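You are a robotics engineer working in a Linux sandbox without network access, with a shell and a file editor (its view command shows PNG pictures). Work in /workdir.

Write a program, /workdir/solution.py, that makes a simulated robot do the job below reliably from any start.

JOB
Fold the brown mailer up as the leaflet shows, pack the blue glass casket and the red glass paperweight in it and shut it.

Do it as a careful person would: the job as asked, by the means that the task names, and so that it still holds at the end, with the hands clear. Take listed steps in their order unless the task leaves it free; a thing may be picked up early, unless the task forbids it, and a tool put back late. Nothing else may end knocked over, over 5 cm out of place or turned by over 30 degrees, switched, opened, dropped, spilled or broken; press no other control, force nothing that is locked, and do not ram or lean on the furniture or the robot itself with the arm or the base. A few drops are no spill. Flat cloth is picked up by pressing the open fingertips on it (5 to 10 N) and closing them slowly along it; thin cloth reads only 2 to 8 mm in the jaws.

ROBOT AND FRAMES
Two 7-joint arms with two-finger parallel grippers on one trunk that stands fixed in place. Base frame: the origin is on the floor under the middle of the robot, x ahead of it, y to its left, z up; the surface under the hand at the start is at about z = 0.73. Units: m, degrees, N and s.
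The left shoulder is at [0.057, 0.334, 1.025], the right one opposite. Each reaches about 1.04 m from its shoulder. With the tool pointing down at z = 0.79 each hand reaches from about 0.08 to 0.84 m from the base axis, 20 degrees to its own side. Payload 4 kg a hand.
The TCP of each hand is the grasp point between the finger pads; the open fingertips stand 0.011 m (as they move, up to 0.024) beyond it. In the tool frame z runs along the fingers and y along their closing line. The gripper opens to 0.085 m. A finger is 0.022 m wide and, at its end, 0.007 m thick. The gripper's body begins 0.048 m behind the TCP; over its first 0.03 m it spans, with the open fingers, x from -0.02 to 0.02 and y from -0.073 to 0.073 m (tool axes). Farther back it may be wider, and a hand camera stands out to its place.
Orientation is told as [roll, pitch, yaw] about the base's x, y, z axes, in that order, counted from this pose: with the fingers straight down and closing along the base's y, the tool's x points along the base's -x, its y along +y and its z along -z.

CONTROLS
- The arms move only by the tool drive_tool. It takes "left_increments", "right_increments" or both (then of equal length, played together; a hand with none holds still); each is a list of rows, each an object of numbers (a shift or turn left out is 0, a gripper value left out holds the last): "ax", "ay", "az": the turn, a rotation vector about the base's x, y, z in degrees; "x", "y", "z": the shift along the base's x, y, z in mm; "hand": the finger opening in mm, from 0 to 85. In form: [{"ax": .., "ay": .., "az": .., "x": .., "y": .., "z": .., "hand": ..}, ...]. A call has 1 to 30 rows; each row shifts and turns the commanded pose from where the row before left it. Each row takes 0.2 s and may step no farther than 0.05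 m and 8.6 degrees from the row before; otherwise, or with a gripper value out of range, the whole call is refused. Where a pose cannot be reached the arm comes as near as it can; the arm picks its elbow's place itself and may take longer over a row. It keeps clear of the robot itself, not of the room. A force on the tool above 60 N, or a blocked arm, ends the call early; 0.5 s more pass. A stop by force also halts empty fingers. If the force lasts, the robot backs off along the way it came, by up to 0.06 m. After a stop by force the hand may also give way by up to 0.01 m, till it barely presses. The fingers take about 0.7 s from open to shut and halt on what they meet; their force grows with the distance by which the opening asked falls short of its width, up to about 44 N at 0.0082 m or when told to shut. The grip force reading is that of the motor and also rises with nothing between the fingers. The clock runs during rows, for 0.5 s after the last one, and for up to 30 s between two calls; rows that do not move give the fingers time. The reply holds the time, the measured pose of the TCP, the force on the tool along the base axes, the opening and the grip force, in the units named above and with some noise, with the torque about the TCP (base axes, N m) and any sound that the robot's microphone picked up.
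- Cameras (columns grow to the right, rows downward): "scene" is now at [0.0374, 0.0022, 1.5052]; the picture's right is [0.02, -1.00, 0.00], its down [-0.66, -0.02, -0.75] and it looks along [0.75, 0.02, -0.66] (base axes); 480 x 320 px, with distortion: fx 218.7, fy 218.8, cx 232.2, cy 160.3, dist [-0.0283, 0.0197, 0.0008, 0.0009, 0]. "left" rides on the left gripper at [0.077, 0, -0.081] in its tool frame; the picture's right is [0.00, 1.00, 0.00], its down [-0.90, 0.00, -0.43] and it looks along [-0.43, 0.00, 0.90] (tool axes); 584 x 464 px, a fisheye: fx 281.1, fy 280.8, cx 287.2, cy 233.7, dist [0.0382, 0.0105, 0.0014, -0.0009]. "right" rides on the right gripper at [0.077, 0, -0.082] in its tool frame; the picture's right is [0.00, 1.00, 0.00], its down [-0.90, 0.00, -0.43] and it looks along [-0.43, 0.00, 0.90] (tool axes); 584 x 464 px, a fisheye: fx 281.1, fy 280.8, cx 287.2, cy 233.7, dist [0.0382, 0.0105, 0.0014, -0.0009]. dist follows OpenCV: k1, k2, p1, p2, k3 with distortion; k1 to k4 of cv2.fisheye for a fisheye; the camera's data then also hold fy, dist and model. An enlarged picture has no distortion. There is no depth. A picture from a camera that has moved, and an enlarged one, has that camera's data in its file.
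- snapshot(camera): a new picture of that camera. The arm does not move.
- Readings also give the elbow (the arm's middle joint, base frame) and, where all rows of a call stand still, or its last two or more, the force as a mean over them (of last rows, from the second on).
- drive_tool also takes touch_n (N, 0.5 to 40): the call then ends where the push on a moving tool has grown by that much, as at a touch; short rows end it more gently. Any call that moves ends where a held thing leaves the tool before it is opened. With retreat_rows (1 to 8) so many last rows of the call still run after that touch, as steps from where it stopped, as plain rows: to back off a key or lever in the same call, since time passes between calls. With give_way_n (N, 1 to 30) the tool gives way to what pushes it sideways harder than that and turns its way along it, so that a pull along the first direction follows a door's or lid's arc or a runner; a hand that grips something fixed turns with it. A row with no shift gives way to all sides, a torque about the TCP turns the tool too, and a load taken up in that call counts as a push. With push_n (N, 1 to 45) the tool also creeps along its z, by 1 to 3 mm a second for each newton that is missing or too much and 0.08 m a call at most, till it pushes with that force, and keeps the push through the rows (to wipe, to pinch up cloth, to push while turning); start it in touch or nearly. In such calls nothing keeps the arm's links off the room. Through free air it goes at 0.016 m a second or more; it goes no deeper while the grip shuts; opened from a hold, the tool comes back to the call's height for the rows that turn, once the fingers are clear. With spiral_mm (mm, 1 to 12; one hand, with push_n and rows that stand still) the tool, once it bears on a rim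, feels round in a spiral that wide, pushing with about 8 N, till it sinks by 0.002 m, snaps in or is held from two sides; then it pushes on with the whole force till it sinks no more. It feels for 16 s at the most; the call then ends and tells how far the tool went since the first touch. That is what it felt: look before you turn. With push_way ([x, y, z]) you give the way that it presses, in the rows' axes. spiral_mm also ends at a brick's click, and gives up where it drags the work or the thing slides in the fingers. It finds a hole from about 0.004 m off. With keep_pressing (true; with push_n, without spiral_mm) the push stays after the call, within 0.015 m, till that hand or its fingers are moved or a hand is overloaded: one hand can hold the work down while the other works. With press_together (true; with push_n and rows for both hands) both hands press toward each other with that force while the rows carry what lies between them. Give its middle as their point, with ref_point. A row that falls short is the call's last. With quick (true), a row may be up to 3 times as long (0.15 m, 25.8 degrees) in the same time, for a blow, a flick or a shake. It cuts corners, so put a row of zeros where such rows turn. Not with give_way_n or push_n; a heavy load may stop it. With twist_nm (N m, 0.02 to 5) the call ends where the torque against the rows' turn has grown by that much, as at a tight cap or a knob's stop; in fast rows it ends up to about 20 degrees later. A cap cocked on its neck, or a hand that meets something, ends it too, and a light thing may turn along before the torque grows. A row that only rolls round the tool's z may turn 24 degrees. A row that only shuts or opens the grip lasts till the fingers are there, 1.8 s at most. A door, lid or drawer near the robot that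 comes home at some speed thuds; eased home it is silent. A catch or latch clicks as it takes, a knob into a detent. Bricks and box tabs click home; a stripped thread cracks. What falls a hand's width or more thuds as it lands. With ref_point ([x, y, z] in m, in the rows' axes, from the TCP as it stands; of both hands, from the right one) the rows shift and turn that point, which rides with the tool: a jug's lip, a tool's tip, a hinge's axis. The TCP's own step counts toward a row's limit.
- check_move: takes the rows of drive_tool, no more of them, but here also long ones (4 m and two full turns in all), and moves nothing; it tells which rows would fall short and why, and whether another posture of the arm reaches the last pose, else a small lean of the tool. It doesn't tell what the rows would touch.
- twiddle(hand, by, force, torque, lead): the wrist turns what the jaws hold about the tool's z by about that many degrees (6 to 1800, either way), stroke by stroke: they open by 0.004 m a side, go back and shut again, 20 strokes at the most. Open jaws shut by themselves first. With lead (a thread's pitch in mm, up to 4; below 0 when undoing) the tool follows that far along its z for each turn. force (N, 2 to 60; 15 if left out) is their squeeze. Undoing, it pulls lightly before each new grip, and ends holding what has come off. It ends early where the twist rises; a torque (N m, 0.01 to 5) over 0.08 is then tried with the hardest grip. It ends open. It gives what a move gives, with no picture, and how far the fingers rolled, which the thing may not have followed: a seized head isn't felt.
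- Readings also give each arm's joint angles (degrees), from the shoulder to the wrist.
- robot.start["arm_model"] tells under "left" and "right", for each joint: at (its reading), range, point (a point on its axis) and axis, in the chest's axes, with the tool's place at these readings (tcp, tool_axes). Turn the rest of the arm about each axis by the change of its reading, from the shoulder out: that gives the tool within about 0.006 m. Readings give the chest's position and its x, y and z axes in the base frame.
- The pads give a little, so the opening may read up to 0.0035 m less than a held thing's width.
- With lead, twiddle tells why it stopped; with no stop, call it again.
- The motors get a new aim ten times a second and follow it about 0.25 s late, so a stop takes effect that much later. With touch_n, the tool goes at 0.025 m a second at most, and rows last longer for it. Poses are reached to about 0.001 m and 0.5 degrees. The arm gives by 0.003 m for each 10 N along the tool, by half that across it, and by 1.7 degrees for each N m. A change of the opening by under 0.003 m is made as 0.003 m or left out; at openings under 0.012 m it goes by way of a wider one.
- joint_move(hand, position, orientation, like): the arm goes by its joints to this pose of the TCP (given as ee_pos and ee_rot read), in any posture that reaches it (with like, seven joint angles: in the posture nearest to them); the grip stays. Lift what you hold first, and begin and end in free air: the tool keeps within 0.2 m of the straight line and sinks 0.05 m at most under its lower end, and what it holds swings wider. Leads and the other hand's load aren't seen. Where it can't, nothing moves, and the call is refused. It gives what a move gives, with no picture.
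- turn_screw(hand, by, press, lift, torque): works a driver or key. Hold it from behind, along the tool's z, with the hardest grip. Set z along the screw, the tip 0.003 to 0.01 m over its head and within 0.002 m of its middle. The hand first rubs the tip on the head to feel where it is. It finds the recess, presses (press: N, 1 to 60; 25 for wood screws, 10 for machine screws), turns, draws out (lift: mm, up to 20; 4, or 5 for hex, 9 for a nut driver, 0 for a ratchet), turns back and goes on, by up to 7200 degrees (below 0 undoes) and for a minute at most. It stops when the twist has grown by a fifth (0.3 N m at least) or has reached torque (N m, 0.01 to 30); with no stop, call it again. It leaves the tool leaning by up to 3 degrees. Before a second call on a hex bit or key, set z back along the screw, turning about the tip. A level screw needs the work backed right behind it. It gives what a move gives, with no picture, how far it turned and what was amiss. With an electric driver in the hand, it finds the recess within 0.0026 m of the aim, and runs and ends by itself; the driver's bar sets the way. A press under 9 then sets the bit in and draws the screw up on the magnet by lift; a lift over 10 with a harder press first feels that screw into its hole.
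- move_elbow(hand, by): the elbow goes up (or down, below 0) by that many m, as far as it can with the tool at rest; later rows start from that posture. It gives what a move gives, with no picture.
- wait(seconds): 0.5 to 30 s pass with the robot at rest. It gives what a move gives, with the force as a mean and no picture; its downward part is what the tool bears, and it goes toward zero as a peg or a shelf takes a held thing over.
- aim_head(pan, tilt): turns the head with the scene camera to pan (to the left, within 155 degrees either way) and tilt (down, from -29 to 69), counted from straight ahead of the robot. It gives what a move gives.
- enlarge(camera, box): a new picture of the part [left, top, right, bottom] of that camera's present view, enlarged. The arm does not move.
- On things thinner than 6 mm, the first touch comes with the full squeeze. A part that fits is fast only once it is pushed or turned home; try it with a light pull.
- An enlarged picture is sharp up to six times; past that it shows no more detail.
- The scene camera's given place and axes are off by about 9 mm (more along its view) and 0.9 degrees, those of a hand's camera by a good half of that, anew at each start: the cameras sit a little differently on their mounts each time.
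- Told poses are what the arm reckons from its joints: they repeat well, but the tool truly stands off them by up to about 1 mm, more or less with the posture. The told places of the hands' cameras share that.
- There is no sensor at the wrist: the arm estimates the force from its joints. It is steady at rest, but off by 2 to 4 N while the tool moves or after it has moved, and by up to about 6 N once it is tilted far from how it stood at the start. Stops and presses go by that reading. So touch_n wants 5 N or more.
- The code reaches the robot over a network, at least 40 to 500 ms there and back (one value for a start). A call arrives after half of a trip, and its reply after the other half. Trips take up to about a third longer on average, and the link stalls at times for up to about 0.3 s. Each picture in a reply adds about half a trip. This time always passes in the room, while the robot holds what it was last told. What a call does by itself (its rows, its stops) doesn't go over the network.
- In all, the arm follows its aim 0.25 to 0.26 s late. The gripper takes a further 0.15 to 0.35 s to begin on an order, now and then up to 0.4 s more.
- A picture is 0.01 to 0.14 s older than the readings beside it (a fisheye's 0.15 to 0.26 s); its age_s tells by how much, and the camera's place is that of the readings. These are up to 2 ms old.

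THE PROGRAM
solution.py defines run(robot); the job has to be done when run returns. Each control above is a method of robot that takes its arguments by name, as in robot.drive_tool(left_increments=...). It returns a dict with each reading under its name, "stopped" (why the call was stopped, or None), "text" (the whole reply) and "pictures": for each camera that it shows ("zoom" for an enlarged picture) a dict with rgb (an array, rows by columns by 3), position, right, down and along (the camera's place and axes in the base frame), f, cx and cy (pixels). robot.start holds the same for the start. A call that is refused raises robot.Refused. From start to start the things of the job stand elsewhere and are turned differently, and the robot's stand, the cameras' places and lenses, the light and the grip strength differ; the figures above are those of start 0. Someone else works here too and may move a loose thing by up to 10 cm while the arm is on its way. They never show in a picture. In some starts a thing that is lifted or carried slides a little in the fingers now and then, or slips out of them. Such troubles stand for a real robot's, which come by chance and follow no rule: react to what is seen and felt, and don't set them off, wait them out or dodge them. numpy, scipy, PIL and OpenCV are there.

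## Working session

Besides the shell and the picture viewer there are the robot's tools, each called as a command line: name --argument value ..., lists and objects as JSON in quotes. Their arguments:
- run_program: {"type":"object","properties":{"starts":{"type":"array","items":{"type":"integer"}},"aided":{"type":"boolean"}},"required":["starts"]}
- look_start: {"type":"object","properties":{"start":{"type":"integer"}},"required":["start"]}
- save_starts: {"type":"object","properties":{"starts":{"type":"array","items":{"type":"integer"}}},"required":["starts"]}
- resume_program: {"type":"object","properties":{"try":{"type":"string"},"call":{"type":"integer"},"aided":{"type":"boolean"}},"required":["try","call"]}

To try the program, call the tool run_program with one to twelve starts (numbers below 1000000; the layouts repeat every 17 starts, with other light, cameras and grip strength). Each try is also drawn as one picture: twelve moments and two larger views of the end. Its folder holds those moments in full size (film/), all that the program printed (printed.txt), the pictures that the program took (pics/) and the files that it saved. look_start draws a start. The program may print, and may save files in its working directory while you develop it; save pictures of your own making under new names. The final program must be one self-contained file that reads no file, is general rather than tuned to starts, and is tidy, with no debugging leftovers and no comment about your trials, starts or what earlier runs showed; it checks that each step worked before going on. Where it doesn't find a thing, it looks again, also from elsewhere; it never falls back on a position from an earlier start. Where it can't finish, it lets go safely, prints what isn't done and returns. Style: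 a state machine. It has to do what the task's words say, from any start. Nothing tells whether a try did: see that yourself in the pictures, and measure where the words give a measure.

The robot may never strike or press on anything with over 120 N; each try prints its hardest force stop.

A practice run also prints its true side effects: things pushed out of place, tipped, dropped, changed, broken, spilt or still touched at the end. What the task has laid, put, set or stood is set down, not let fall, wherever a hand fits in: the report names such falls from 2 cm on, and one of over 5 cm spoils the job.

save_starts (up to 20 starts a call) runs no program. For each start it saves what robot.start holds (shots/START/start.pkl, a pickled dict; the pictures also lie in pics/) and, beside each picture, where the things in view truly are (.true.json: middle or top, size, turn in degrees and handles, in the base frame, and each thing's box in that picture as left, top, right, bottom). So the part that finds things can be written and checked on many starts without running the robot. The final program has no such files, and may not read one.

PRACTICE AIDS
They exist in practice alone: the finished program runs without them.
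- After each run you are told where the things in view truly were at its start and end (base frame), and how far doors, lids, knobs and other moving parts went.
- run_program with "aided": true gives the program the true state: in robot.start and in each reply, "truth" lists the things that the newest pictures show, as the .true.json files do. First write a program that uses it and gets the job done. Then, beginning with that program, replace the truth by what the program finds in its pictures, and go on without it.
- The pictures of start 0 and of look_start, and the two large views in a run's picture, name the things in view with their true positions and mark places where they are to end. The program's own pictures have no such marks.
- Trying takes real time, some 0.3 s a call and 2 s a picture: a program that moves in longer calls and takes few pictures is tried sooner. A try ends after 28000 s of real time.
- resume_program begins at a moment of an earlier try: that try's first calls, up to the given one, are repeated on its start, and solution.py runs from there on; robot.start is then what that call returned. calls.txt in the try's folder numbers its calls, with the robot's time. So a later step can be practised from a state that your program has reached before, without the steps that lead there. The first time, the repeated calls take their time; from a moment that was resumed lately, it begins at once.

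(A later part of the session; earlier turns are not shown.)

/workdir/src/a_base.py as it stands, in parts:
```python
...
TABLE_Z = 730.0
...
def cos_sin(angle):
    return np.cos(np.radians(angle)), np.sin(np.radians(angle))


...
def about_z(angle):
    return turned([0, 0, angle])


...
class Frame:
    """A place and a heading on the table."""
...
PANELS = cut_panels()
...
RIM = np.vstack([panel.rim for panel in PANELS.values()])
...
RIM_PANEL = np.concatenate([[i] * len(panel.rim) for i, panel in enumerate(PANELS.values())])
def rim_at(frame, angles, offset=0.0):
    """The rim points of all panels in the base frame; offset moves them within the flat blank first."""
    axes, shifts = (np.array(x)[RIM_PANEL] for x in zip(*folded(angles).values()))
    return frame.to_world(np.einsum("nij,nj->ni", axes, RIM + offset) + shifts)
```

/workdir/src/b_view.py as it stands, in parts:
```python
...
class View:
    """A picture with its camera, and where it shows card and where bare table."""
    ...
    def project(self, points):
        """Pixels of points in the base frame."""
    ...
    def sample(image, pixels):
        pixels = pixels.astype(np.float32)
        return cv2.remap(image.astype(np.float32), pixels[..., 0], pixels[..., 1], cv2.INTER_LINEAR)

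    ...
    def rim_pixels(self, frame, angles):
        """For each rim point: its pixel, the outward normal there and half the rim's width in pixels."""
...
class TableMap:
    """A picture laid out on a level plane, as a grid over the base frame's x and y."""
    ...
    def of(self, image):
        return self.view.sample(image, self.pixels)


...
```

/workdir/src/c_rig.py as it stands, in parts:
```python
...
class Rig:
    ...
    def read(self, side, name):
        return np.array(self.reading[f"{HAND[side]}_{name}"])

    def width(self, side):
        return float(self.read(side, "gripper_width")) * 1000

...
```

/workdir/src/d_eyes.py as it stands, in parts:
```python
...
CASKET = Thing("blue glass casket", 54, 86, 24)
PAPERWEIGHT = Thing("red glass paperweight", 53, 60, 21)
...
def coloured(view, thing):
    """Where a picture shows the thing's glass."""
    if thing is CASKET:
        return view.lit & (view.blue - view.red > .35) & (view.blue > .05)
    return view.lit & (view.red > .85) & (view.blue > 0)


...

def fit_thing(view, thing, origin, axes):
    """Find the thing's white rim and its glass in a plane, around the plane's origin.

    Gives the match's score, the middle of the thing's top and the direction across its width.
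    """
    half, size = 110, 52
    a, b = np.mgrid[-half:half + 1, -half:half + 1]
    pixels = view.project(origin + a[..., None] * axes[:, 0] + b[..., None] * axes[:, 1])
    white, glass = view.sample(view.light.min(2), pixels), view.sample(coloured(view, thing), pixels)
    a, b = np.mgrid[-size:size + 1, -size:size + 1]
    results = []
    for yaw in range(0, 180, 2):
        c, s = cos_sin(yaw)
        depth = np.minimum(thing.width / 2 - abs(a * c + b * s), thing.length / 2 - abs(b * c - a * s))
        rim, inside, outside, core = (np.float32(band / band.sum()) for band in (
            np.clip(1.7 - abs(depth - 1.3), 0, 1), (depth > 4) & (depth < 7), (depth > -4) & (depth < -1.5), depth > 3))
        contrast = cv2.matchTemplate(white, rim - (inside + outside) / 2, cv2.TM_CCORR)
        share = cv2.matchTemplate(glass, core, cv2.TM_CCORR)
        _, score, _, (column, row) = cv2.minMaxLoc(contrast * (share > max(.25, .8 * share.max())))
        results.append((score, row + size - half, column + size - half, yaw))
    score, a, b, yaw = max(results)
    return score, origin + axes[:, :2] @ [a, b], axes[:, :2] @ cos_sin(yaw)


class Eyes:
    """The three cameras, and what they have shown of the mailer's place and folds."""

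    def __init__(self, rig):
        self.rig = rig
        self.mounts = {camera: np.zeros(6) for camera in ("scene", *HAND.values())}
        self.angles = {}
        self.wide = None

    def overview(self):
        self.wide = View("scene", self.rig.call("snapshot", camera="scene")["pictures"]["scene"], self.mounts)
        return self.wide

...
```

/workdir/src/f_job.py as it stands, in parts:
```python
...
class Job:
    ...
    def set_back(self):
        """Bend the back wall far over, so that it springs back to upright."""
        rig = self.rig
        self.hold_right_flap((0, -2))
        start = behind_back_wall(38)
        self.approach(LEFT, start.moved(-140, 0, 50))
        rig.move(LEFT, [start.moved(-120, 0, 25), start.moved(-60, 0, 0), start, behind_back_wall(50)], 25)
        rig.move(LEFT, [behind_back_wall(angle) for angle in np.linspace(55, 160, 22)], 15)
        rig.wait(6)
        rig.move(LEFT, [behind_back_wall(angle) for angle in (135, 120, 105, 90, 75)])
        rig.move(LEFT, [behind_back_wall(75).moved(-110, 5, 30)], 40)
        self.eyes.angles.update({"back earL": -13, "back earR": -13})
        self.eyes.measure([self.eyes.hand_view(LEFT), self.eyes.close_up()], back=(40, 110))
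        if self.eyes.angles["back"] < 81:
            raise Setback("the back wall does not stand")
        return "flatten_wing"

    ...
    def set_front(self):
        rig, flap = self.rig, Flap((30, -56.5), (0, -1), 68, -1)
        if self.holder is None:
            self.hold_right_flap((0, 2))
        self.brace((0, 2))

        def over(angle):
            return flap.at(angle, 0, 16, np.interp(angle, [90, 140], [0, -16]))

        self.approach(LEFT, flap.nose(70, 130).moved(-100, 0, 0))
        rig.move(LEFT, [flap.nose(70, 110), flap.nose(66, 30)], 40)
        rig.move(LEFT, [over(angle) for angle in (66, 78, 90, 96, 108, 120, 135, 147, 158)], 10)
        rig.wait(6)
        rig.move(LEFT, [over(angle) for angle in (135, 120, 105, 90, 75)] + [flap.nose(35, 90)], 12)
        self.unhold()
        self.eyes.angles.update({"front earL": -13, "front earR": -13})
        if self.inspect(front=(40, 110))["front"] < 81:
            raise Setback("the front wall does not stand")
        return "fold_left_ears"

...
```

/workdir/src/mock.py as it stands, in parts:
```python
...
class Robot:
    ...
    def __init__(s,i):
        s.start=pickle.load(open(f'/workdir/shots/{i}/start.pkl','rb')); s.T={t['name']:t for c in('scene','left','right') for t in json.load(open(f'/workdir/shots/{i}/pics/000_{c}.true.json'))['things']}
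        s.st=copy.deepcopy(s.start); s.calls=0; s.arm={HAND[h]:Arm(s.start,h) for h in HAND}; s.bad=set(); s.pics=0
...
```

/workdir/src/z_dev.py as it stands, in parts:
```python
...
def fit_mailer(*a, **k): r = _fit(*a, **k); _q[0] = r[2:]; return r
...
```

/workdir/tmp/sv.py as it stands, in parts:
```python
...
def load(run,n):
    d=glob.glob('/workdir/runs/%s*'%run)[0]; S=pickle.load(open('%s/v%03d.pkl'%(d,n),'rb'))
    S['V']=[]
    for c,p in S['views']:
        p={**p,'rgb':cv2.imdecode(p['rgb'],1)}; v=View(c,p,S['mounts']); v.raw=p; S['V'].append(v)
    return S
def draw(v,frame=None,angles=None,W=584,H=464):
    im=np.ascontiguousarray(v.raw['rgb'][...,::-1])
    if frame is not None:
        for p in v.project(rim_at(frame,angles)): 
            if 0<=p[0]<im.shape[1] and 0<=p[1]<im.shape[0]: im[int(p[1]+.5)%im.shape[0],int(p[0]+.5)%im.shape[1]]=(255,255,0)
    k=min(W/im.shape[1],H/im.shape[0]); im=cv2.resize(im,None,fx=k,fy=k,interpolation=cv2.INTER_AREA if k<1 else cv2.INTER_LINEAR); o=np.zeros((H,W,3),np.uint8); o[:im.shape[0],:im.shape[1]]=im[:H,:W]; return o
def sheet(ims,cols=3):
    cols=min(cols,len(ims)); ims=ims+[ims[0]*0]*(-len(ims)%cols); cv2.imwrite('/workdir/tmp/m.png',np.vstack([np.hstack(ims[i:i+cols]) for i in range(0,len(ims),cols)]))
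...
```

```bash
cd /workdir; grep -v "^SEE" runs/048_start5/log.txt | cut -c1-200 | grep -v "Traceback\|File\|\^\^\|^    " | cut -c3-; grep "^SEE" runs/048_start5/log.txt | cut -c1-200 | tail -12
```

```text
ATE build_right_side call 239
hold:951 528 l[-10 -13 135] F[-1 -1 1] w0 e1 q57/-55/71/-49 ba=88 beL=84 beR=85 fr=88 feL=85 feR=86 wL=2
me_s: 529.9
ft_ee_pos: [0.4432, 0.2261, 0.8869]
ft_ee_rot: [-6.8, -24.0, -78.1]
ft_ft_force: [-1.4, 0.5, 1.9]
ft_torque: [-0.11, -0.24, 0.1]
ft_gripper_width: 0.0
ft_gripper_force: 16.4
ft_joint angles: [11.8, 26.8, 21.5, 112.9, -42.0, 56.2, -63.9]
ft_elbow: [0.2492, 0.297, 1.3991]
ft hand out of reach, approached as far as the arm can: row 1
ght_ee_pos: [0.3776, -0.0326, 0.9
hold:951 530 ELBOW l[-10 -12 135] F[0 -1 2] w0 e0 q21/-42/56/-63 left SHORT: row 1
hold:954 534 l[0 -4 11] F[0 0 2] w0 e1 q12/-58/41/-45 
hold:957 536 l[0 -5 7] F[-3 -4 26] w0 e5 q12/-58/40/-44 
brace:963 538 l[0 -5 7] F[-4 -1 26] w0 e0 q12/-59/40/-44 
pry:994 540 r[250 0 132] F[0 -1 1] w0 e1 q26/-9/64/-127 
pry:994 542 ELBOW r[250 0 132] F[1 -1 1] w0 e1 q16/-2/63/-133 right SHORT: row 1
pry:995 545 r[249 1 2] F[0 0 3] w0 e1 q14/-5/46/-132 
pry:996 549 r[228 0 41] F[12 -2 6] w0 e7 q14/-4/55/-135 iR=21 tR=14
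pry:997 550 r[248 0 1] F[0 -2 0] w0 e1 q8/-10/34/-124 iR=5 tR=-0
pry:998 554 r[217 1 38] F[4 -3 0] w0 e1 q10/-9/42/-128 iR=34 tR=16
lift_side:1219 559 r[40 3 94] F[1 0 3] w0 e1 q3/-15/28/-130 beR=90 feR=90 iR=41 oR=90 tR=28
lift_side:1220 563 
lift_side:1222 566 r[197 1 131] F[0 -1 1] w0 e1 q5/-14/38/-122 beR=85 feR=86 iR=21 oR=49 tR=12
crease_top:1228 569 r[162 0 75] F[0 -3 0] w0 e2 q-66/-17/-18/-65 
crease_top:1228 573 ELBOW r[162 -1 75] F[0 -2 1] w0 e1 q-14/63/-49/-165 right SHORT: row 1
crease_top:1229 579 r[89 0 75] F[1 -2 -1] w0 e0 q-28/48/-31/-161 ba=86 beR=90 feR=90 oR=90
crease_top:1231 580 r[85 0 74] F[10 -6 9] w0 e5 q-31/39/-15/-160 beR=104 feR=109 tR=33
crease_top:1231 582 r[83 0 72] F[12 -6 16] w0 e8 q-28/26/7/-157 beR=107 feR=116 tR=59
crease_top:1231 584 r[82 1 71] F[9 -8 20] w0 e12 q-12/15/36/-156 beR=112 fr=86 oR=92 tR=80
crease_top:1231 586 r[81 1 70] F[7 -7 26] w0 e17 q-6/17/63/-160 iR=10 tR=86
crease_top:1232 591 beR=111
crease_top:1234 593 r[118 0 145] F[0 -1 1] w0 e1 q-8/16/64/-157 beR=85 feR=86 iR=20 oR=52 tR=50
roll_in:1241 597 r[183 2 114] F[-2 -3 1] w64 e2 q25/47/-19/-103 
roll_in:1241 599 ELBOW r[183 3 114] F[0 -2 1] w64 e2 q12/31/-15/-86 right SHORT: row 1
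roll_in:1244 605 r[65 2 63] F[1 -1 3] w64 e1 q14/19/-11/-86 beR=89 feR=89 iR=26 oR=87 tR=66
roll_in:1248 608 r[71 2 41] F[3 -1 5] w40 e1 q12/19/12/-84 iR=36 oR=90 tR=95
roll_in:1248 610 r[78 1 34] F[0 1 3] w25 e1 q12/19/27/-82 iR=60 tR=98 STOP stopped in row 5 (right hand): the held thing left the tool; the commanded pose is now the
roll_in:1248 611 r[77 1 34] F[3 -1 2] w25 e1 q11/19/27/-82 
roll_in:1248 612 r[80 2 38] F[0 -2 2] w20 e8 q11/19/31/-81 iR=64 STOP stopped in row 3 (right hand): the held thing left the tool; the commanded pose is now the
roll_in:1248 615 r[85 1 43] F[0 -4 -2] w14 e1 q11/19/36/-80 iR=96 tR=75
roll_in:1251 616 r[86 2 45] F[2 -5 -2] w9 e2 q11/19/37/-79 iR=110 tR=70
roll_in:1255 618 r[86 2 45] F[9 -9 15] w10 e9 q11/19/37/-80 
roll_in:1256 622 r[85 2 36] F[0 -1 2] w14 e0 q11/19/36/-80 iR=102 tR=77
roll_in:1257 624 r[85 -24 101] F[1 -2 1] w26 e1 q11/18/43/-79 
seat_tabs:1263 626 r[83 4 84] F[0 -1 2] w0 e1 q11/17/49/-77 
seat_tabs:1265 629 r[80 4 72] F[3 -6 21] w0 e14 q11/17/49/-78 ba=88 fr=88 iR=86 tR=94 heard: click, click
seat_tabs:1266 631 r[83 4 103] F[1 -2 2] w0 e1 q11/17/52/-76 
build_side:1275 632 r[172 14 174] F[-1 -2 2] w0 e2 q11/19/52/-71 
build_side:1276 637 JM r[608 -16 245] F[-1 0 0] w0 e445 q8/0/64/13 
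unhold:967 639 l[0 -5 29] F[-1 -1 -2] w0 e12 q14/-55/43/-49 
unhold:969 640 l[-43 -7 121] F[0 0 0] w0 e1 q21/-42/56/-58 
step_aside:974 643 l[-240 -49 159] F[0 1 0] w0 e1 q28/-22/61/-40 
step_aside:974 644 ELBOW l[-240 -50 160] F[-1 0 1] w0 e0 q8/-13/58/-49 left SHORT: row 1
inspect:985 646 l[-240 -50 215] F[-1 -1 0] w0 e1 q9/-12/67/-51 
inspect:986 650 l[-20 -71 215] F[-2 0 1] w0 e1 q-15/4/47/-16 
inspect:986 651 ELBOW l[-20 -71 215] F[-2 0 1] w0 e1 q-15/4/47/-16 left SHORT: row 1
inspect:988 655 l[-301 -69 214] F[0 -1 2] w0 e1 q6/-9/50/44 
ATE build_left_side call 302
hold:951 660 r[11 -11 136] F[-1 -2 1] w0 e1 q7/-32/38/-134 
hold:954 665 r[0 -5 12] F[0 -3 0] w0 e1 q1/-38/25/-125 
hold:957 667 r[-2 -4 7] F[8 -8 26] w0 e5 q0/-38/24/-124 
brace:963 669 r[-2 -4 7] F[3 -2 26] w0 e0 q0/-39/22/-123 
pry:994 673 l[-251 0 131] F[-2 0 2] w0 e1 q24/-1/44/-70 
pry:994 674 ELBOW l[-251 0 132] F[-2 0 2] w0 e1 q24/-1/44/-70 left SHORT: row 1
pry:995 678 l[-250 1 1] F[-1 2 4] w0 e1 q19/-7/24/-67 
pry:996 681 l[-226 0 43] F[-11 -1 5] w0 e6 q22/-6/31/-71 iL=24 tL=14
pry:997 683 l[-248 0 0] F[-1 -1 3] w0 e0 q10/-13/30/-55 iL=7 tL=-0
pry:998 686 l[-218 0 39] F[-5 -1 1] w0 e2 q12/-12/35/-59 iL=34 tL=14
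lift_side:1219 691 l[-39 3 94] F[-3 -1 3] w0 e1 q-5/-34/34/-49 iL=51 oL=90 tL=18
lift_side:1220 695 
lift_side:1222 698 l[-197 1 131] F[0 0 0] w0 e0 q6/-20/51/-49 iL=27 oL=49
crease_top:1228 701 l[-162 0 74] F[-1 -2 0] w0 e2 q-7/-38/78/-18 tL=7
crease_top:1229 706 l[-90 0 75] F[-3 -1 0] w0 e1 q-9/-43/66/-18 beL=90 feL=90 oL=90
crease_top:1231 707 l[-88 1 74] F[-9 -2 5] w0 e6 q-8/-43/56/-21 iL=29 tL=18
crease_top:1231 709 l[-85 1 72] F[-8 -6 16] w0 e7 q-5/-41/43/-29 tL=55
crease_top:1231 711 l[-85 2 71] F[-6 -6 23] w0 e10 q6/-32/28/-51 iL=28 tL=81
crease_top:1231 713 l[-84 2 69] F[-2 -9 31] w0 e12 q29/-17/25/-77 tL=99
crease_top:1232 718 
crease_top:1234 720 l[-119 0 145] F[-1 1 0] w0 e1 q32/-12/38/-74 beL=85 feL=85 tL=57
roll_in:1241 724 l[-185 2 112] F[1 -1 2] w64 e1 q-14/-47/40/73 
roll_in:1244 730 l[-65 1 62] F[-3 -1 1] w64 e1 q-38/-79/9/97 beL=89 feL=89 iL=29 oL=86 tL=64
roll_in:1248 734 l[-70 2 40] F[-2 1 3] w41 e1 q-9/-122/15/131 iL=40 oL=90 tL=92
roll_in:1248 736 l[-77 2 33] F[1 -1 2] w25 e1 q6/-136/16/140 iL=59 tL=98
roll_in:1248 739 l[-85 1 43] F[-1 -2 -5] w12 e2 q14/-142/11/141 iL=104 tL=71
roll_in:1251 741 l[-86 2 43] F[-2 -1 -4] w10 e2 q14/-142/11/141 iL=110 tL=70
roll_in:1255 743 l[-86 2 42] F[-3 -6 18] w10 e7 q16/-142/13/142 iL=103 tL=78
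roll_in:1256 745 l[-85 2 35] F[-1 1 2] w13 e1 q16/-142/14/141 iL=100
roll_in:1257 748 l[-85 -24 101] F[-1 0 2] w26 e0 q-5/-134/-2/134 tL=79
seat_tabs:1263 750 l[-83 3 83] F[-1 0 4] w0 e1 q14/-129/-1/124 
seat_tabs:1265 753 l[-80 5 73] F[2 -1 6] w0 e15 q21/-131/3/125 iL=86 tL=95 STOP stopped in row 9 (left hand): the force on the tool changed by as much as was asked; the c heard: click, click
seat_tabs:1266 754 l[-86 3 100] F[-2 1 2] w0 e3 q4/-132/-8/127 
build_side:1275 756 l[-178 12 169] F[0 0 2] w0 e3 q-30/-155/-23/167 
build_side:1276 765 JM l[-327 -88 246] F[0 1 1] w0 e195 q-23/7/67/24 
unhold:967 767 r[1 -6 20] F[0 -2 0] w0 e23 q2/-38/26/-126 
unhold:969 768 r[44 -8 111] F[-1 -2 0] w0 e1 q6/-36/34/-127 
step_aside:974 770 r[240 -50 159] F[0 -2 2] w0 e1 q13/-17/46/-119 
inspect:986 773 l[-19 -70 215] F[-2 1 2] w0 e1 q-39/7/47/-20 
inspect:986 774 ELBOW l[-20 -70 215] F[-2 1 1] w0 e0 q-39/7/47/-19 left SHORT: row 1
inspect:988 778 l[-301 -70 214] F[0 0 2] w0 e1 q-23/0/50/35 
inspect:988 779 ELBOW l[-300 -70 214] F[0 0 2] w0 e1 q-23/0/50/35 left SHORT: row 1
ATE draw_near call 360
grab_wall:1001 787 r[124 -58 154] F[0 -3 1] w36 e40 q-27/35/53/21 
grab_wall:1001 790 r[84 -61 153] F[0 -1 2] w36 e2 q-37/49/65/77 
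grab_wall:1001 792 ELBOW r[85 -61 153] F[0 -2 2] w36 e2 q-3/26/54/93 right SHORT: row 1
grab_wall:1002 798 r[85 -24 47] F[1 -3 2] w10 e0 q-1/30/41/89 
draw_near:1300 800 r[85 -24 47] F[0 -2 2] w10 e0 q0/34/29/96 ba=89
release_wall:1008 802 r[135 -55 133] F[0 -2 1] w36 e0 q-5/32/35/101 tR=92
step_aside:974 809 r[213 -52 152] F[0 -2 2] w36 e29 q35/-26/44/-30 
step_aside:974 812 r[239 -51 159] F[-1 -2 1] w36 e2 q50/-37/56/-81 
step_aside:974 814 ELBOW r[239 -51 159] F[-1 -3 0] w36 e1 q26/-25/50/-93 right SHORT: row 1
ATE pack_casket call 374
find_thing:1321 819 r[386 28 111] F[1 0 1] w36 e1 q5/-4/35/5 
ING 13 blue glass casket 0.33 [ 583.  -223.2  764. ] [ 2.  22.8 12. ] -90
pick_up:1342 823 r[354 110 90] F[-1 -1 2] w85 e1 q-1/5/63/29 
pick_up:1344 824 r[358 115 32] F[3 -3 17] w86 e11 q0/6/55/27 
pick_up:1345 826 r[353 115 33] F[-2 -4 17] w54 e12 q0/7/55/26 
pack:1353 828 r[355 111 50] F[0 -1 1] w42 e10 q-1/6/60/28 STOP stopped in row 3 (right hand): the held thing left the tool; the commanded pose is now the
IL pack_casket Setback('stopped in row 3 (right hand): the held thing left the tool; the commanded pose is now the measured one')
un_path>.Setback: stopped in row 3 (right hand): the held thing left the tool; the commanded pose is now the measured one

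SEE 1 hold:952 at [453.6 204.6 -95.8] moved [-0.1  0.  -0. ] err [-1.4  0.6  0.2] n=342 q=0.93 beR=92/85 feL=89/85 feR=99/86
SEE 2 pry:994 at [453.6 204.1 -95.9] moved [ 0.  -0.5 -0.1] err [-1.4  0.1  0.1] n=319 q=0.94 beR=92/85 feL=89/85 feR=99/86
SEE 3 crease_top:1228 at [453.8 204.3 -95.8] moved [0.2 0.1 0.1] err [-1.2  0.3  0.2] n=256 q=0.98 beR=92/85 feL=89/84 feR=99/86
SEE 4 roll_in:1241 at [454.4 204.1 -95.5] moved [ 0.6 -0.1  0.3] err [-0.6  0.1  0.5] n=265 q=0.93 beR=92/85 feL=89/84 feR=99/86 tR=55/50
SEE 5 inspect:989 at [454.  203.1 -95.3] moved [-0.5 -1.1  0.2] err [-1.   0.1 -0.3] n=479 q=0.98 feR=99/90
SEE 6 hold:952 at [453.9 203.4 -95.3] moved [-0.1  0.3 -0. ] err [-1.1  0.4 -0.3] n=321 q=0.93 beL=86/83 feL=93/84 feR=99/90
SEE 7 pry:994 at [454.8 205.1 -95.4] moved [ 1.   1.8 -0.1] err [-1.2  1.1 -0.4] n=269 q=0.96 feL=93/84 feR=99/90
SEE 8 crease_top:1228 at [454.8 204.8 -95.5] moved [-0.  -0.3 -0.1] err [-1.2  0.8 -0.5] n=229 q=0.94 fr=70/88 feL=93/85 feR=99/90 iL=21/27 tL=14/7
SEE 9 roll_in:1241 at [455.  205.  -95.7] moved [ 0.2  0.3 -0.2] err [-1.   1.   0.3] n=266 q=0.83 fr=71/88 feL=93/85 feR=99/90 iL=13/28 oL=50/90 oR=79/90 tL=71/57
SEE 10 inspect:989 at [453.6 205.5 -95.4] moved [-1.4  0.5  0.3] err [-1.4  0.5 -0.4] n=750 q=0.89 beL=77/90 beR=86/90 fr=85/89 feL=79/90 feR=76/90 iR=91/87 oR=82/90 tL=-496/94
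SEE 11 grab_wall:1001 at [451.6 206.6 -96.6] moved [-2.   1.1 -1.2] err [-3.4  1.6 -1.6] n=160 q=0.71 ba=85/89 beL=77/90 beR=86/90 feL=78/90 feR=86/90 iL=98/86 iR=92/87 oL=114/90 tL=-487/94
SEE 12 draw_near:1302 at [473.8 131.6 -90.2] moved [ 3.8  1.6 -0.2] err [-1.2  1.6 -0.2] n=259 q=1.00 beL=80/90 beR=85/90 fr=83/89 feL=82/90 feR=85/90 iL=101/86 iR=93/88 oL=113/90 oR=87/90 tL=-484/94
```

```bash
cd /workdir; cat > tmp/t1.py <<'P'
exec(open('/workdir/tmp/sv.py').read().split("if __name__")[0])
S=load('048',13); v=S['V'][0]; print(S['origin'],S['truth']['blue glass casket'])
a,b=np.mgrid[-110:111:.5,-110:111:.5]; px=v.project(S['origin']+a[...,None]*S['axes'][:,0]+b[...,None]*S['axes'][:,1])
im=np.dstack([v.sample(v.raw['rgb'][...,k],px) for k in(2,1,0)]).astype(np.uint8)
g=v.sample(coloured(v,CASKET),px); o=np.zeros((464,584,3),np.uint8); o2=o.copy(); o[:442,:442]=im; o2[:442,:442]=(g*255)[...,None]
sheet([draw(v),o,o2])
P
python3 tmp/t1.py
```

```text
[ 571.  -242.2  764. ] {'name': 'blue glass casket', 'centre': [0.581, -0.246, 0.752], 'size': [0.054, 0.086, 0.024], 'yaw': -134.0, 'tilt': 0, 'foot_top_z': [0.74, 0.764]}
```

View /workdir/tmp/m.png

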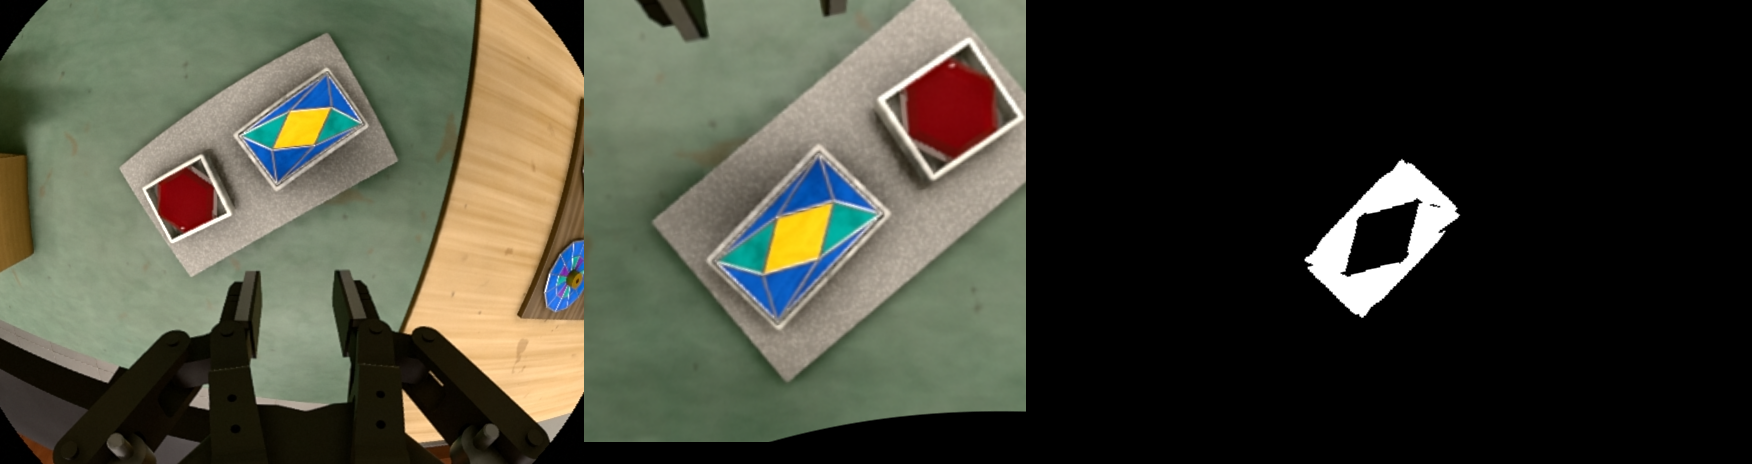

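```bash
cd /workdir; python3 - <<'P'
s=open('src/d_eyes.py').read()
a=s.index("def fit_thing(");b=s.index("class Eyes")
s=s[:a]+'''def fit_thing(view, thing, near):
    """Find the thing's white rim and its glass in the level plane through a point, around that point.

    Gives the match's score, the middle of the thing's top and the heading across its width.
    """
    plan, size = TableMap(view, 1, near[2] - TABLE_Z, near[:2] - 120, (241, 241)), 56
    white = plan.of(view.light.min(2))
    glass = cv2.morphologyEx(plan.of(coloured(view, thing)), cv2.MORPH_CLOSE,
                             cv2.getStructuringElement(cv2.MORPH_ELLIPSE, (35, 35)))
    x, y = np.mgrid[-size:size + 1, -size:size + 1]
    results = []
    for yaw in range(0, 180, 2):
        c, s = cos_sin(yaw)
        across, along = abs(x * c + y * s), abs(y * c - x * s)
        depth = np.minimum(thing.width / 2 - across, thing.length / 2 - along)
        inset = depth if thing is CASKET else np.minimum(depth, thing.width / 2 - across / 2 - along * .866)
        rim, inside, outside, core, ring = (np.float32(band / band.sum()) for band in (
            np.clip(1.7 - abs(depth - 1.3), 0, 1), (depth > 4) & (depth < 7), (depth > -4) & (depth < -1.5),
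            inset > 4, (inset < 2) & (inset > -4)))
        contrast = cv2.matchTemplate(white, rim - (inside + outside) / 2, cv2.TM_CCORR)
        shape = cv2.matchTemplate(glass, core - ring, cv2.TM_CCORR)
        _, score, _, (column, row) = cv2.minMaxLoc(contrast * np.maximum(shape, 0) ** 2)
        results.append((score, plan.x[row + size, column + size], plan.y[row + size, column + size], yaw))
    score, x, y, yaw = max(results)
    return score, np.array([x, y, near[2]]), yaw


'''+s[b:]
open('src/d_eyes.py','w').write(s)
P
cat > tmp/t2.py <<'P'
import json
exec(open('/workdir/tmp/sv.py').read().split("if __name__")[0])
def rep(v,th,tr,dz=0):
    c=np.array(tr['centre'])*1000; sc,p,y=fit_thing(v,th,np.r_[c[:2]+[8,-6],740+th.height+dz]); return ' | %.2f %s %.0f'%(sc,(p[:2]-c[:2]).round(),(y-tr['yaw']-(90 if th is PAPERWEIGHT else 0)+90)%180-90)
S=load('048',13)
for dz in(0,10,-10): print(*[rep(S['V'][0],th,S['truth'][th.name],dz) for th in(CASKET,PAPERWEIGHT)])
for i in range(17):
    st=pickle.load(open(f'/workdir/shots/{i}/start.pkl','rb'))
    T={t['name']:t for c in('scene','left','right') for t in json.load(open(f'/workdir/shots/{i}/pics/000_{c}.true.json'))['things']}
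    v=View('right',st['pictures']['right'],{'right':np.zeros(6)})
    print(i,*[rep(v,th,T[th.name]) for th in(CASKET,PAPERWEIGHT) if th.name in T])
P
time python3 tmp/t2.py
```

```text
 | 0.21 [3. 0.] 0  | 0.57 [ 1. -2.] 0
 | 0.25 [4. 0.] -2  | 0.36 [-1. -8.] 88
 | 0.50 [-1.  1.] 0  | 1.03 [-1.  2.] 0
0  | 0.13 [ 5. 11.] 2  | 0.28 [-2.  4.] 2
1  | 0.04 [ 2. -8.] 1  | 0.17 [ 0. -7.] -3
2  | 0.29 [-7.  3.] -1  | 0.68 [-6.  4.] 1
3  | 0.12 [-2. -4.] -1  | 0.20 [-5. -3.] 83
4  | 0.27 [-2.  2.] 0  | 0.54 [-1.  2.] 0
5  | 0.23 [-2.  8.] 0  | 0.35 [0. 7.] 2
6  | 0.07 [ -8. -13.] -2  | 0.04 [-13. -13.] -90
7  | 0.29 [1. 0.] 0  | 0.49 [2. 0.] 0
8  | 0.06 [ 1. -4.] -1  | 0.34 [ 1. -4.] 1
9  | 0.25 [ 3. -3.] 1  | 0.46 [ 1. -3.] -1
10  | 0.15 [-1. -4.] 0  | 0.27 [-5.  4.] 0
11  | 0.35 [ -6. -12.] 1  | 0.74 [ -7. -11.] 1
12  | 0.25 [-1. -2.] 0  | 0.49 [-1. -4.] 0
13  | 0.27 [-5.  4.] 0  | 0.55 [-3.  3.] 0
14  | 0.24 [ 8. -7.] 1  | 0.45 [ 9. -5.] 1
15  | 0.28 [-1. -3.] 0  | 0.55 [ 0. -2.] 0
16  | 0.30 [-5. -2.] 0  | 0.51 [-3. -2.] -2
real	0m4.044s
user	0m4.026s
sys	0m0.123s
```

```bash
cd /workdir; cat > tmp/t3.py <<'P'
import json
exec(open('/workdir/tmp/sv.py').read().split("if __name__")[0])
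def prof(v,th,tr):
    c=np.array(tr['centre'])*1000; sc,p,y=fit_thing(v,th,np.r_[c[:2],740+th.height-7]); y=tr['yaw']+(90 if th is PAPERWEIGHT else 0)
    p=v.position+(p-v.position)*(740+th.height-v.position[2])/(p[2]-v.position[2]); R=about_z(y); out=[]
    for k,half in((0,th.width/2),(1,th.length/2)):
        t=np.arange(-half-6,half+6,.25); o=np.arange(-16,17,2.)
        w=v.sample(v.light.min(2),v.project(p+t[:,None,None]*R[:,k]+o[None,:,None]*R[:,1-k])).mean(1)
        n=int(14/.25); out.append(t[len(t)-n+w[-n:].argmax()]-t[w[:n].argmax()])
    return out
S=load('048',13); print([prof(S['V'][0],th,S['truth'][th.name]) for th in(CASKET,PAPERWEIGHT)])
A=[]
for i in range(17):
    st=pickle.load(open(f'/workdir/shots/{i}/start.pkl','rb'))
    T={t['name']:t for c in('scene','left','right') for t in json.load(open(f'/workdir/shots/{i}/pics/000_{c}.true.json'))['things']}
    v=View('right',st['pictures']['right'],{'right':np.zeros(6)})
    A.append(np.ravel([prof(v,th,T[th.name]) for th in(CASKET,PAPERWEIGHT)]))
print(np.array(A).T,np.median(A,0))
P
python3 tmp/t3.py; grep -h "grip\|shut" runs/043_start5/log.txt | cut -c1-160 | head -5
```

```text
[[np.float64(48.75), np.float64(77.5)], [np.float64(48.0), np.float64(54.5)]]
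[[57.  58.5 59.5 65.8 52.5 48.8 50.5 51.5 60.2 49.8 48.8 50.5 50.5 64.8 49.5 51.  51. ]
 [92.  86.8 82.8 84.  84.2 83.  91.5 84.8 91.  81.  77.8 87.  81.2 84.2 78.5 85.2 84.5]
 [58.2 58.5 51.2 56.5 51.  49.  57.8 50.5 59.2 50.5 48.2 49.5 49.2 53.2 47.5 49.8 50.2]
 [58.2 58.2 56.5 57.5 56.  54.  48.8 56.2 59.  56.  53.8 55.5 55.8 58.2 53.  55.  55.5]] [51.  84.2 50.5 56. ]
grip       t=603 | r tip[375.3 104.2  24. ] F[-0.1 -1.1 -1.5] ERR[-2.9  2.1  2. ]       lfe=90 liw=86 llw=2 low=90 lwt=94 rfe=90 riw=87 row=90 rwt=92 M[0. 0. 1.
grip       t=638 | r tip[292.   37.3  22.1] F[-1.  -1.2 -0.7] ERR[-6.1  3.1  0.6]       bw=89 fw=89 lfe=90 llw=2 lwt=94 rfe=90 riw=87 row=90 rwt=92 M[0. 0. 1.] 
```

```bash
cd /workdir; python3 - <<'P'
s=open('src/d_eyes.py').read()
s=s.replace("""            np.clip(1.7 - abs(depth - 1.3), 0, 1), (depth > 4) & (depth < 7), (depth > -4) & (depth < -1.5),
            inset > 4, (inset < 2) & (inset > -4)))""","""            np.clip(1.9 - abs(depth - 2.6), 0, 1), abs(depth - 7) < 1.5, abs(depth + 1.5) < 1.5,
            inset > 5.5, abs(inset) < 3))""")
open('src/d_eyes.py','w').write(s)
P
python3 tmp/t2.py | head -3
cat > tmp/t4.py <<'P'
exec(open('/workdir/tmp/sv.py').read().split("if __name__")[0])
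def dark(v,frame,ang,name):
    if not hasattr(v,'seams'):
        g=v.light[...,0]; v.seams=np.minimum(cv2.morphologyEx(g,cv2.MORPH_BLACKHAT,np.ones((7,7))),.6)
    P=rim_at(frame,ang); k=(RIM_PANEL==list(PANELS).index(name))&(P[:,2]>TABLE_Z+35)&(abs(RIM[:,0])>92)
    return v.sample(v.seams,v.project(P[k])[None]).mean()
for run,n in(('045',16),('045',20),('045',24),('048',5)):
    S=load(run,n); ang={**S['angles'],**{k:S['tang'][k] for k in('front','back') if k in S['tang']}}; F=fit_mailer(S['V'],Frame(*S['place']),{**ang,**S['tang']})[0]
    for name in('back earL','front earL','back earR','front earR'):
        A=np.arange(-20,111,5); o=''
        for v in S['V']:
            d=np.array([dark(v,F,{**ang,name:a},name) for a in A]); o+=' | %4d %.2f second %.2f'%(A[d.argmax()],d.max(),d[abs(A-A[d.argmax()])>20].max())
        print(run,n,name,S['tang'].get(name),o)
P
python3 tmp/t4.py
```

```text
 | 0.49 [-2.  1.] 0  | 1.08 [ 1. -2.] 0
 | 0.26 [2. 0.] 0  | 0.68 [ 4. -5.] 0
 | 0.77 [-1.  0.] 0  | 0.91 [-1.  1.] 0
045 16 back earL -14.1  |  -15 0.15 second 0.11 |  -20 0.30 second 0.08
045 16 front earL -12.8  |   15 0.10 second 0.08 |  -15 0.05 second 0.02
045 16 back earR -14.1  |  -15 0.12 second 0.04 |  -20 0.25 second 0.15
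045 16 front earR -12.8  |   35 0.07 second 0.06 |  -15 0.06 second 0.05
045 20 back earL 83.6  |  105 0.14 second 0.06 |  110 0.11 second 0.09
045 20 front earL 84.6  |   85 0.14 second 0.08 |   85 0.07 second 0.03
045 20 back earR -14.1  |  -15 0.25 second 0.09 |  -20 0.23 second 0.14
045 20 front earR -12.7  |   -5 0.04 second 0.04 |   55 0.07 second 0.04
045 24 back earL 83.5  |  110 0.10 second 0.07 |  -10 0.10 second 0.09
045 24 front earL 84.6  |   85 0.10 second 0.07 |   95 0.06 second 0.02
045 24 back earR 85.0  |   85 0.06 second 0.02 |   85 0.11 second 0.07
045 24 front earR 86.5  |   10 0.03 second 0.03 |   80 0.11 second 0.02
048 5 back earL 83.4  |  110 0.10 second 0.06 |   -5 0.08 second 0.07
048 5 front earL 84.5  |   85 0.10 second 0.08 |   95 0.06 second 0.02
048 5 back earR 89.5  |  110 0.03 second 0.02 |  105 0.09 second 0.08
048 5 front earR 89.5  |   70 0.02 second 0.02 |  105 0.06 second 0.06
```

```bash
cd /workdir; cat > tmp/t4.py <<'P'
exec(open('/workdir/tmp/sv.py').read().split("if __name__")[0])
def dark(v,frame,ang,name):
    px,n,half=v.rim_pixels(frame,ang); P=rim_at(frame,ang)
    k=(RIM_PANEL==list(PANELS).index(name))&(P[:,2]>TABLE_Z+52)&(abs(RIM[:,0])>95)
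    L=v.sample(v.light[...,0],px[k][:,None]+n[k][:,None]*np.array([-4,-1,0,1,4])[:,None]).mean(0)
    return [L[4]-L[1:4].mean(),min(L[0],L[4])-L[1:4].mean(),(L[0]+L[4])/2-L[1:4].mean()]
for run,n in(('045',16),('045',20),('045',24),('048',5)):
    S=load(run,n); ang={**S['angles'],**{k:S['tang'][k] for k in('front','back') if k in S['tang']}}; F=fit_mailer(S['V'],Frame(*S['place']),{**ang,**S['tang']})[0]
    for name in('back earL','front earL','back earR','front earR'):
        A=np.arange(-20,101,3); o=''
        D=np.array([[dark(v,F,{**ang,name:a},name) for a in A] for v in S['V']])
        for d in(D[0,:,0],D[0,:,2],D[:,:,0].mean(0),D[:,:,2].mean(0)): o+=' | %4d %.2f / %.2f'%(A[d.argmax()],d.max(),d[abs(A-A[d.argmax()])>20].max())
        print(run,n,'%-10s'%name,'%5.0f'%S['tang'].get(name),o)
P
python3 tmp/t4.py
```

```text
045 16 back earL    -14  |  -14 0.12 / 0.05 |  -14 0.13 / 0.02 |  -20 0.20 / 0.01 |  -17 0.21 / 0.02
045 16 front earL   -13  |    7 0.20 / 0.07 |   19 0.12 / 0.04 |  -17 0.14 / 0.10 |  -17 0.07 / 0.06
045 16 back earR    -14  |  -14 0.11 / 0.05 |  -14 0.11 / 0.05 |  -20 0.11 / 0.05 |  -20 0.28 / 0.05
045 16 front earR   -13  |    4 0.09 / 0.05 |   10 0.10 / 0.05 |  -17 0.14 / 0.06 |  -17 0.06 / 0.05
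045 20 back earL     84  |  -17 0.35 / 0.05 |   -8 0.10 / 0.09 |  -17 0.45 / 0.04 |  -17 0.15 / 0.08
045 20 front earL    85  |   85 0.25 / 0.03 |   85 0.14 / 0.05 |   85 0.24 / 0.02 |   85 0.10 / 0.02
045 20 back earR    -14  |  -17 0.29 / 0.03 |  -17 0.29 / 0.04 |  -20 0.12 / 0.05 |  -20 0.32 / 0.05
045 20 front earR   -13  |   -2 0.11 / 0.03 |   -2 0.04 / 0.04 |  -17 0.17 / 0.04 |  -20 0.06 / 0.05
045 24 back earL     84  |   -8 0.26 / 0.11 |   -2 0.08 / 0.06 |  -11 0.34 / 0.03 |   -5 0.14 / 0.04
045 24 front earL    85  |   85 0.40 / 0.04 |   85 0.19 / 0.12 |   85 0.33 / 0.02 |   85 0.12 / 0.06
045 24 back earR     85  |   88 0.33 / 0.23 |   91 0.07 / 0.07 |  -20 0.23 / 0.14 |  -20 0.09 / 0.08
045 24 front earR    86  |   91 0.45 / 0.04 |   10 0.14 / 0.09 |   88 0.30 / 0.01 |   10 0.07 / 0.04
048 5 back earL     83  |   -8 0.25 / 0.07 |   -2 0.08 / 0.04 |   -8 0.29 / 0.03 |   -5 0.12 / 0.04
048 5 front earL    84  |   85 0.39 / 0.04 |   85 0.20 / 0.11 |   85 0.33 / 0.02 |   85 0.12 / 0.06
048 5 back earR     90  |   94 0.23 / 0.16 |   73 0.11 / 0.05 |  -20 0.22 / 0.09 |  -20 0.08 / 0.04
048 5 front earR    90  |  100 0.25 / 0.02 |   73 0.11 / 0.01 |   70 0.13 / 0.07 |   73 0.07 / 0.01
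```

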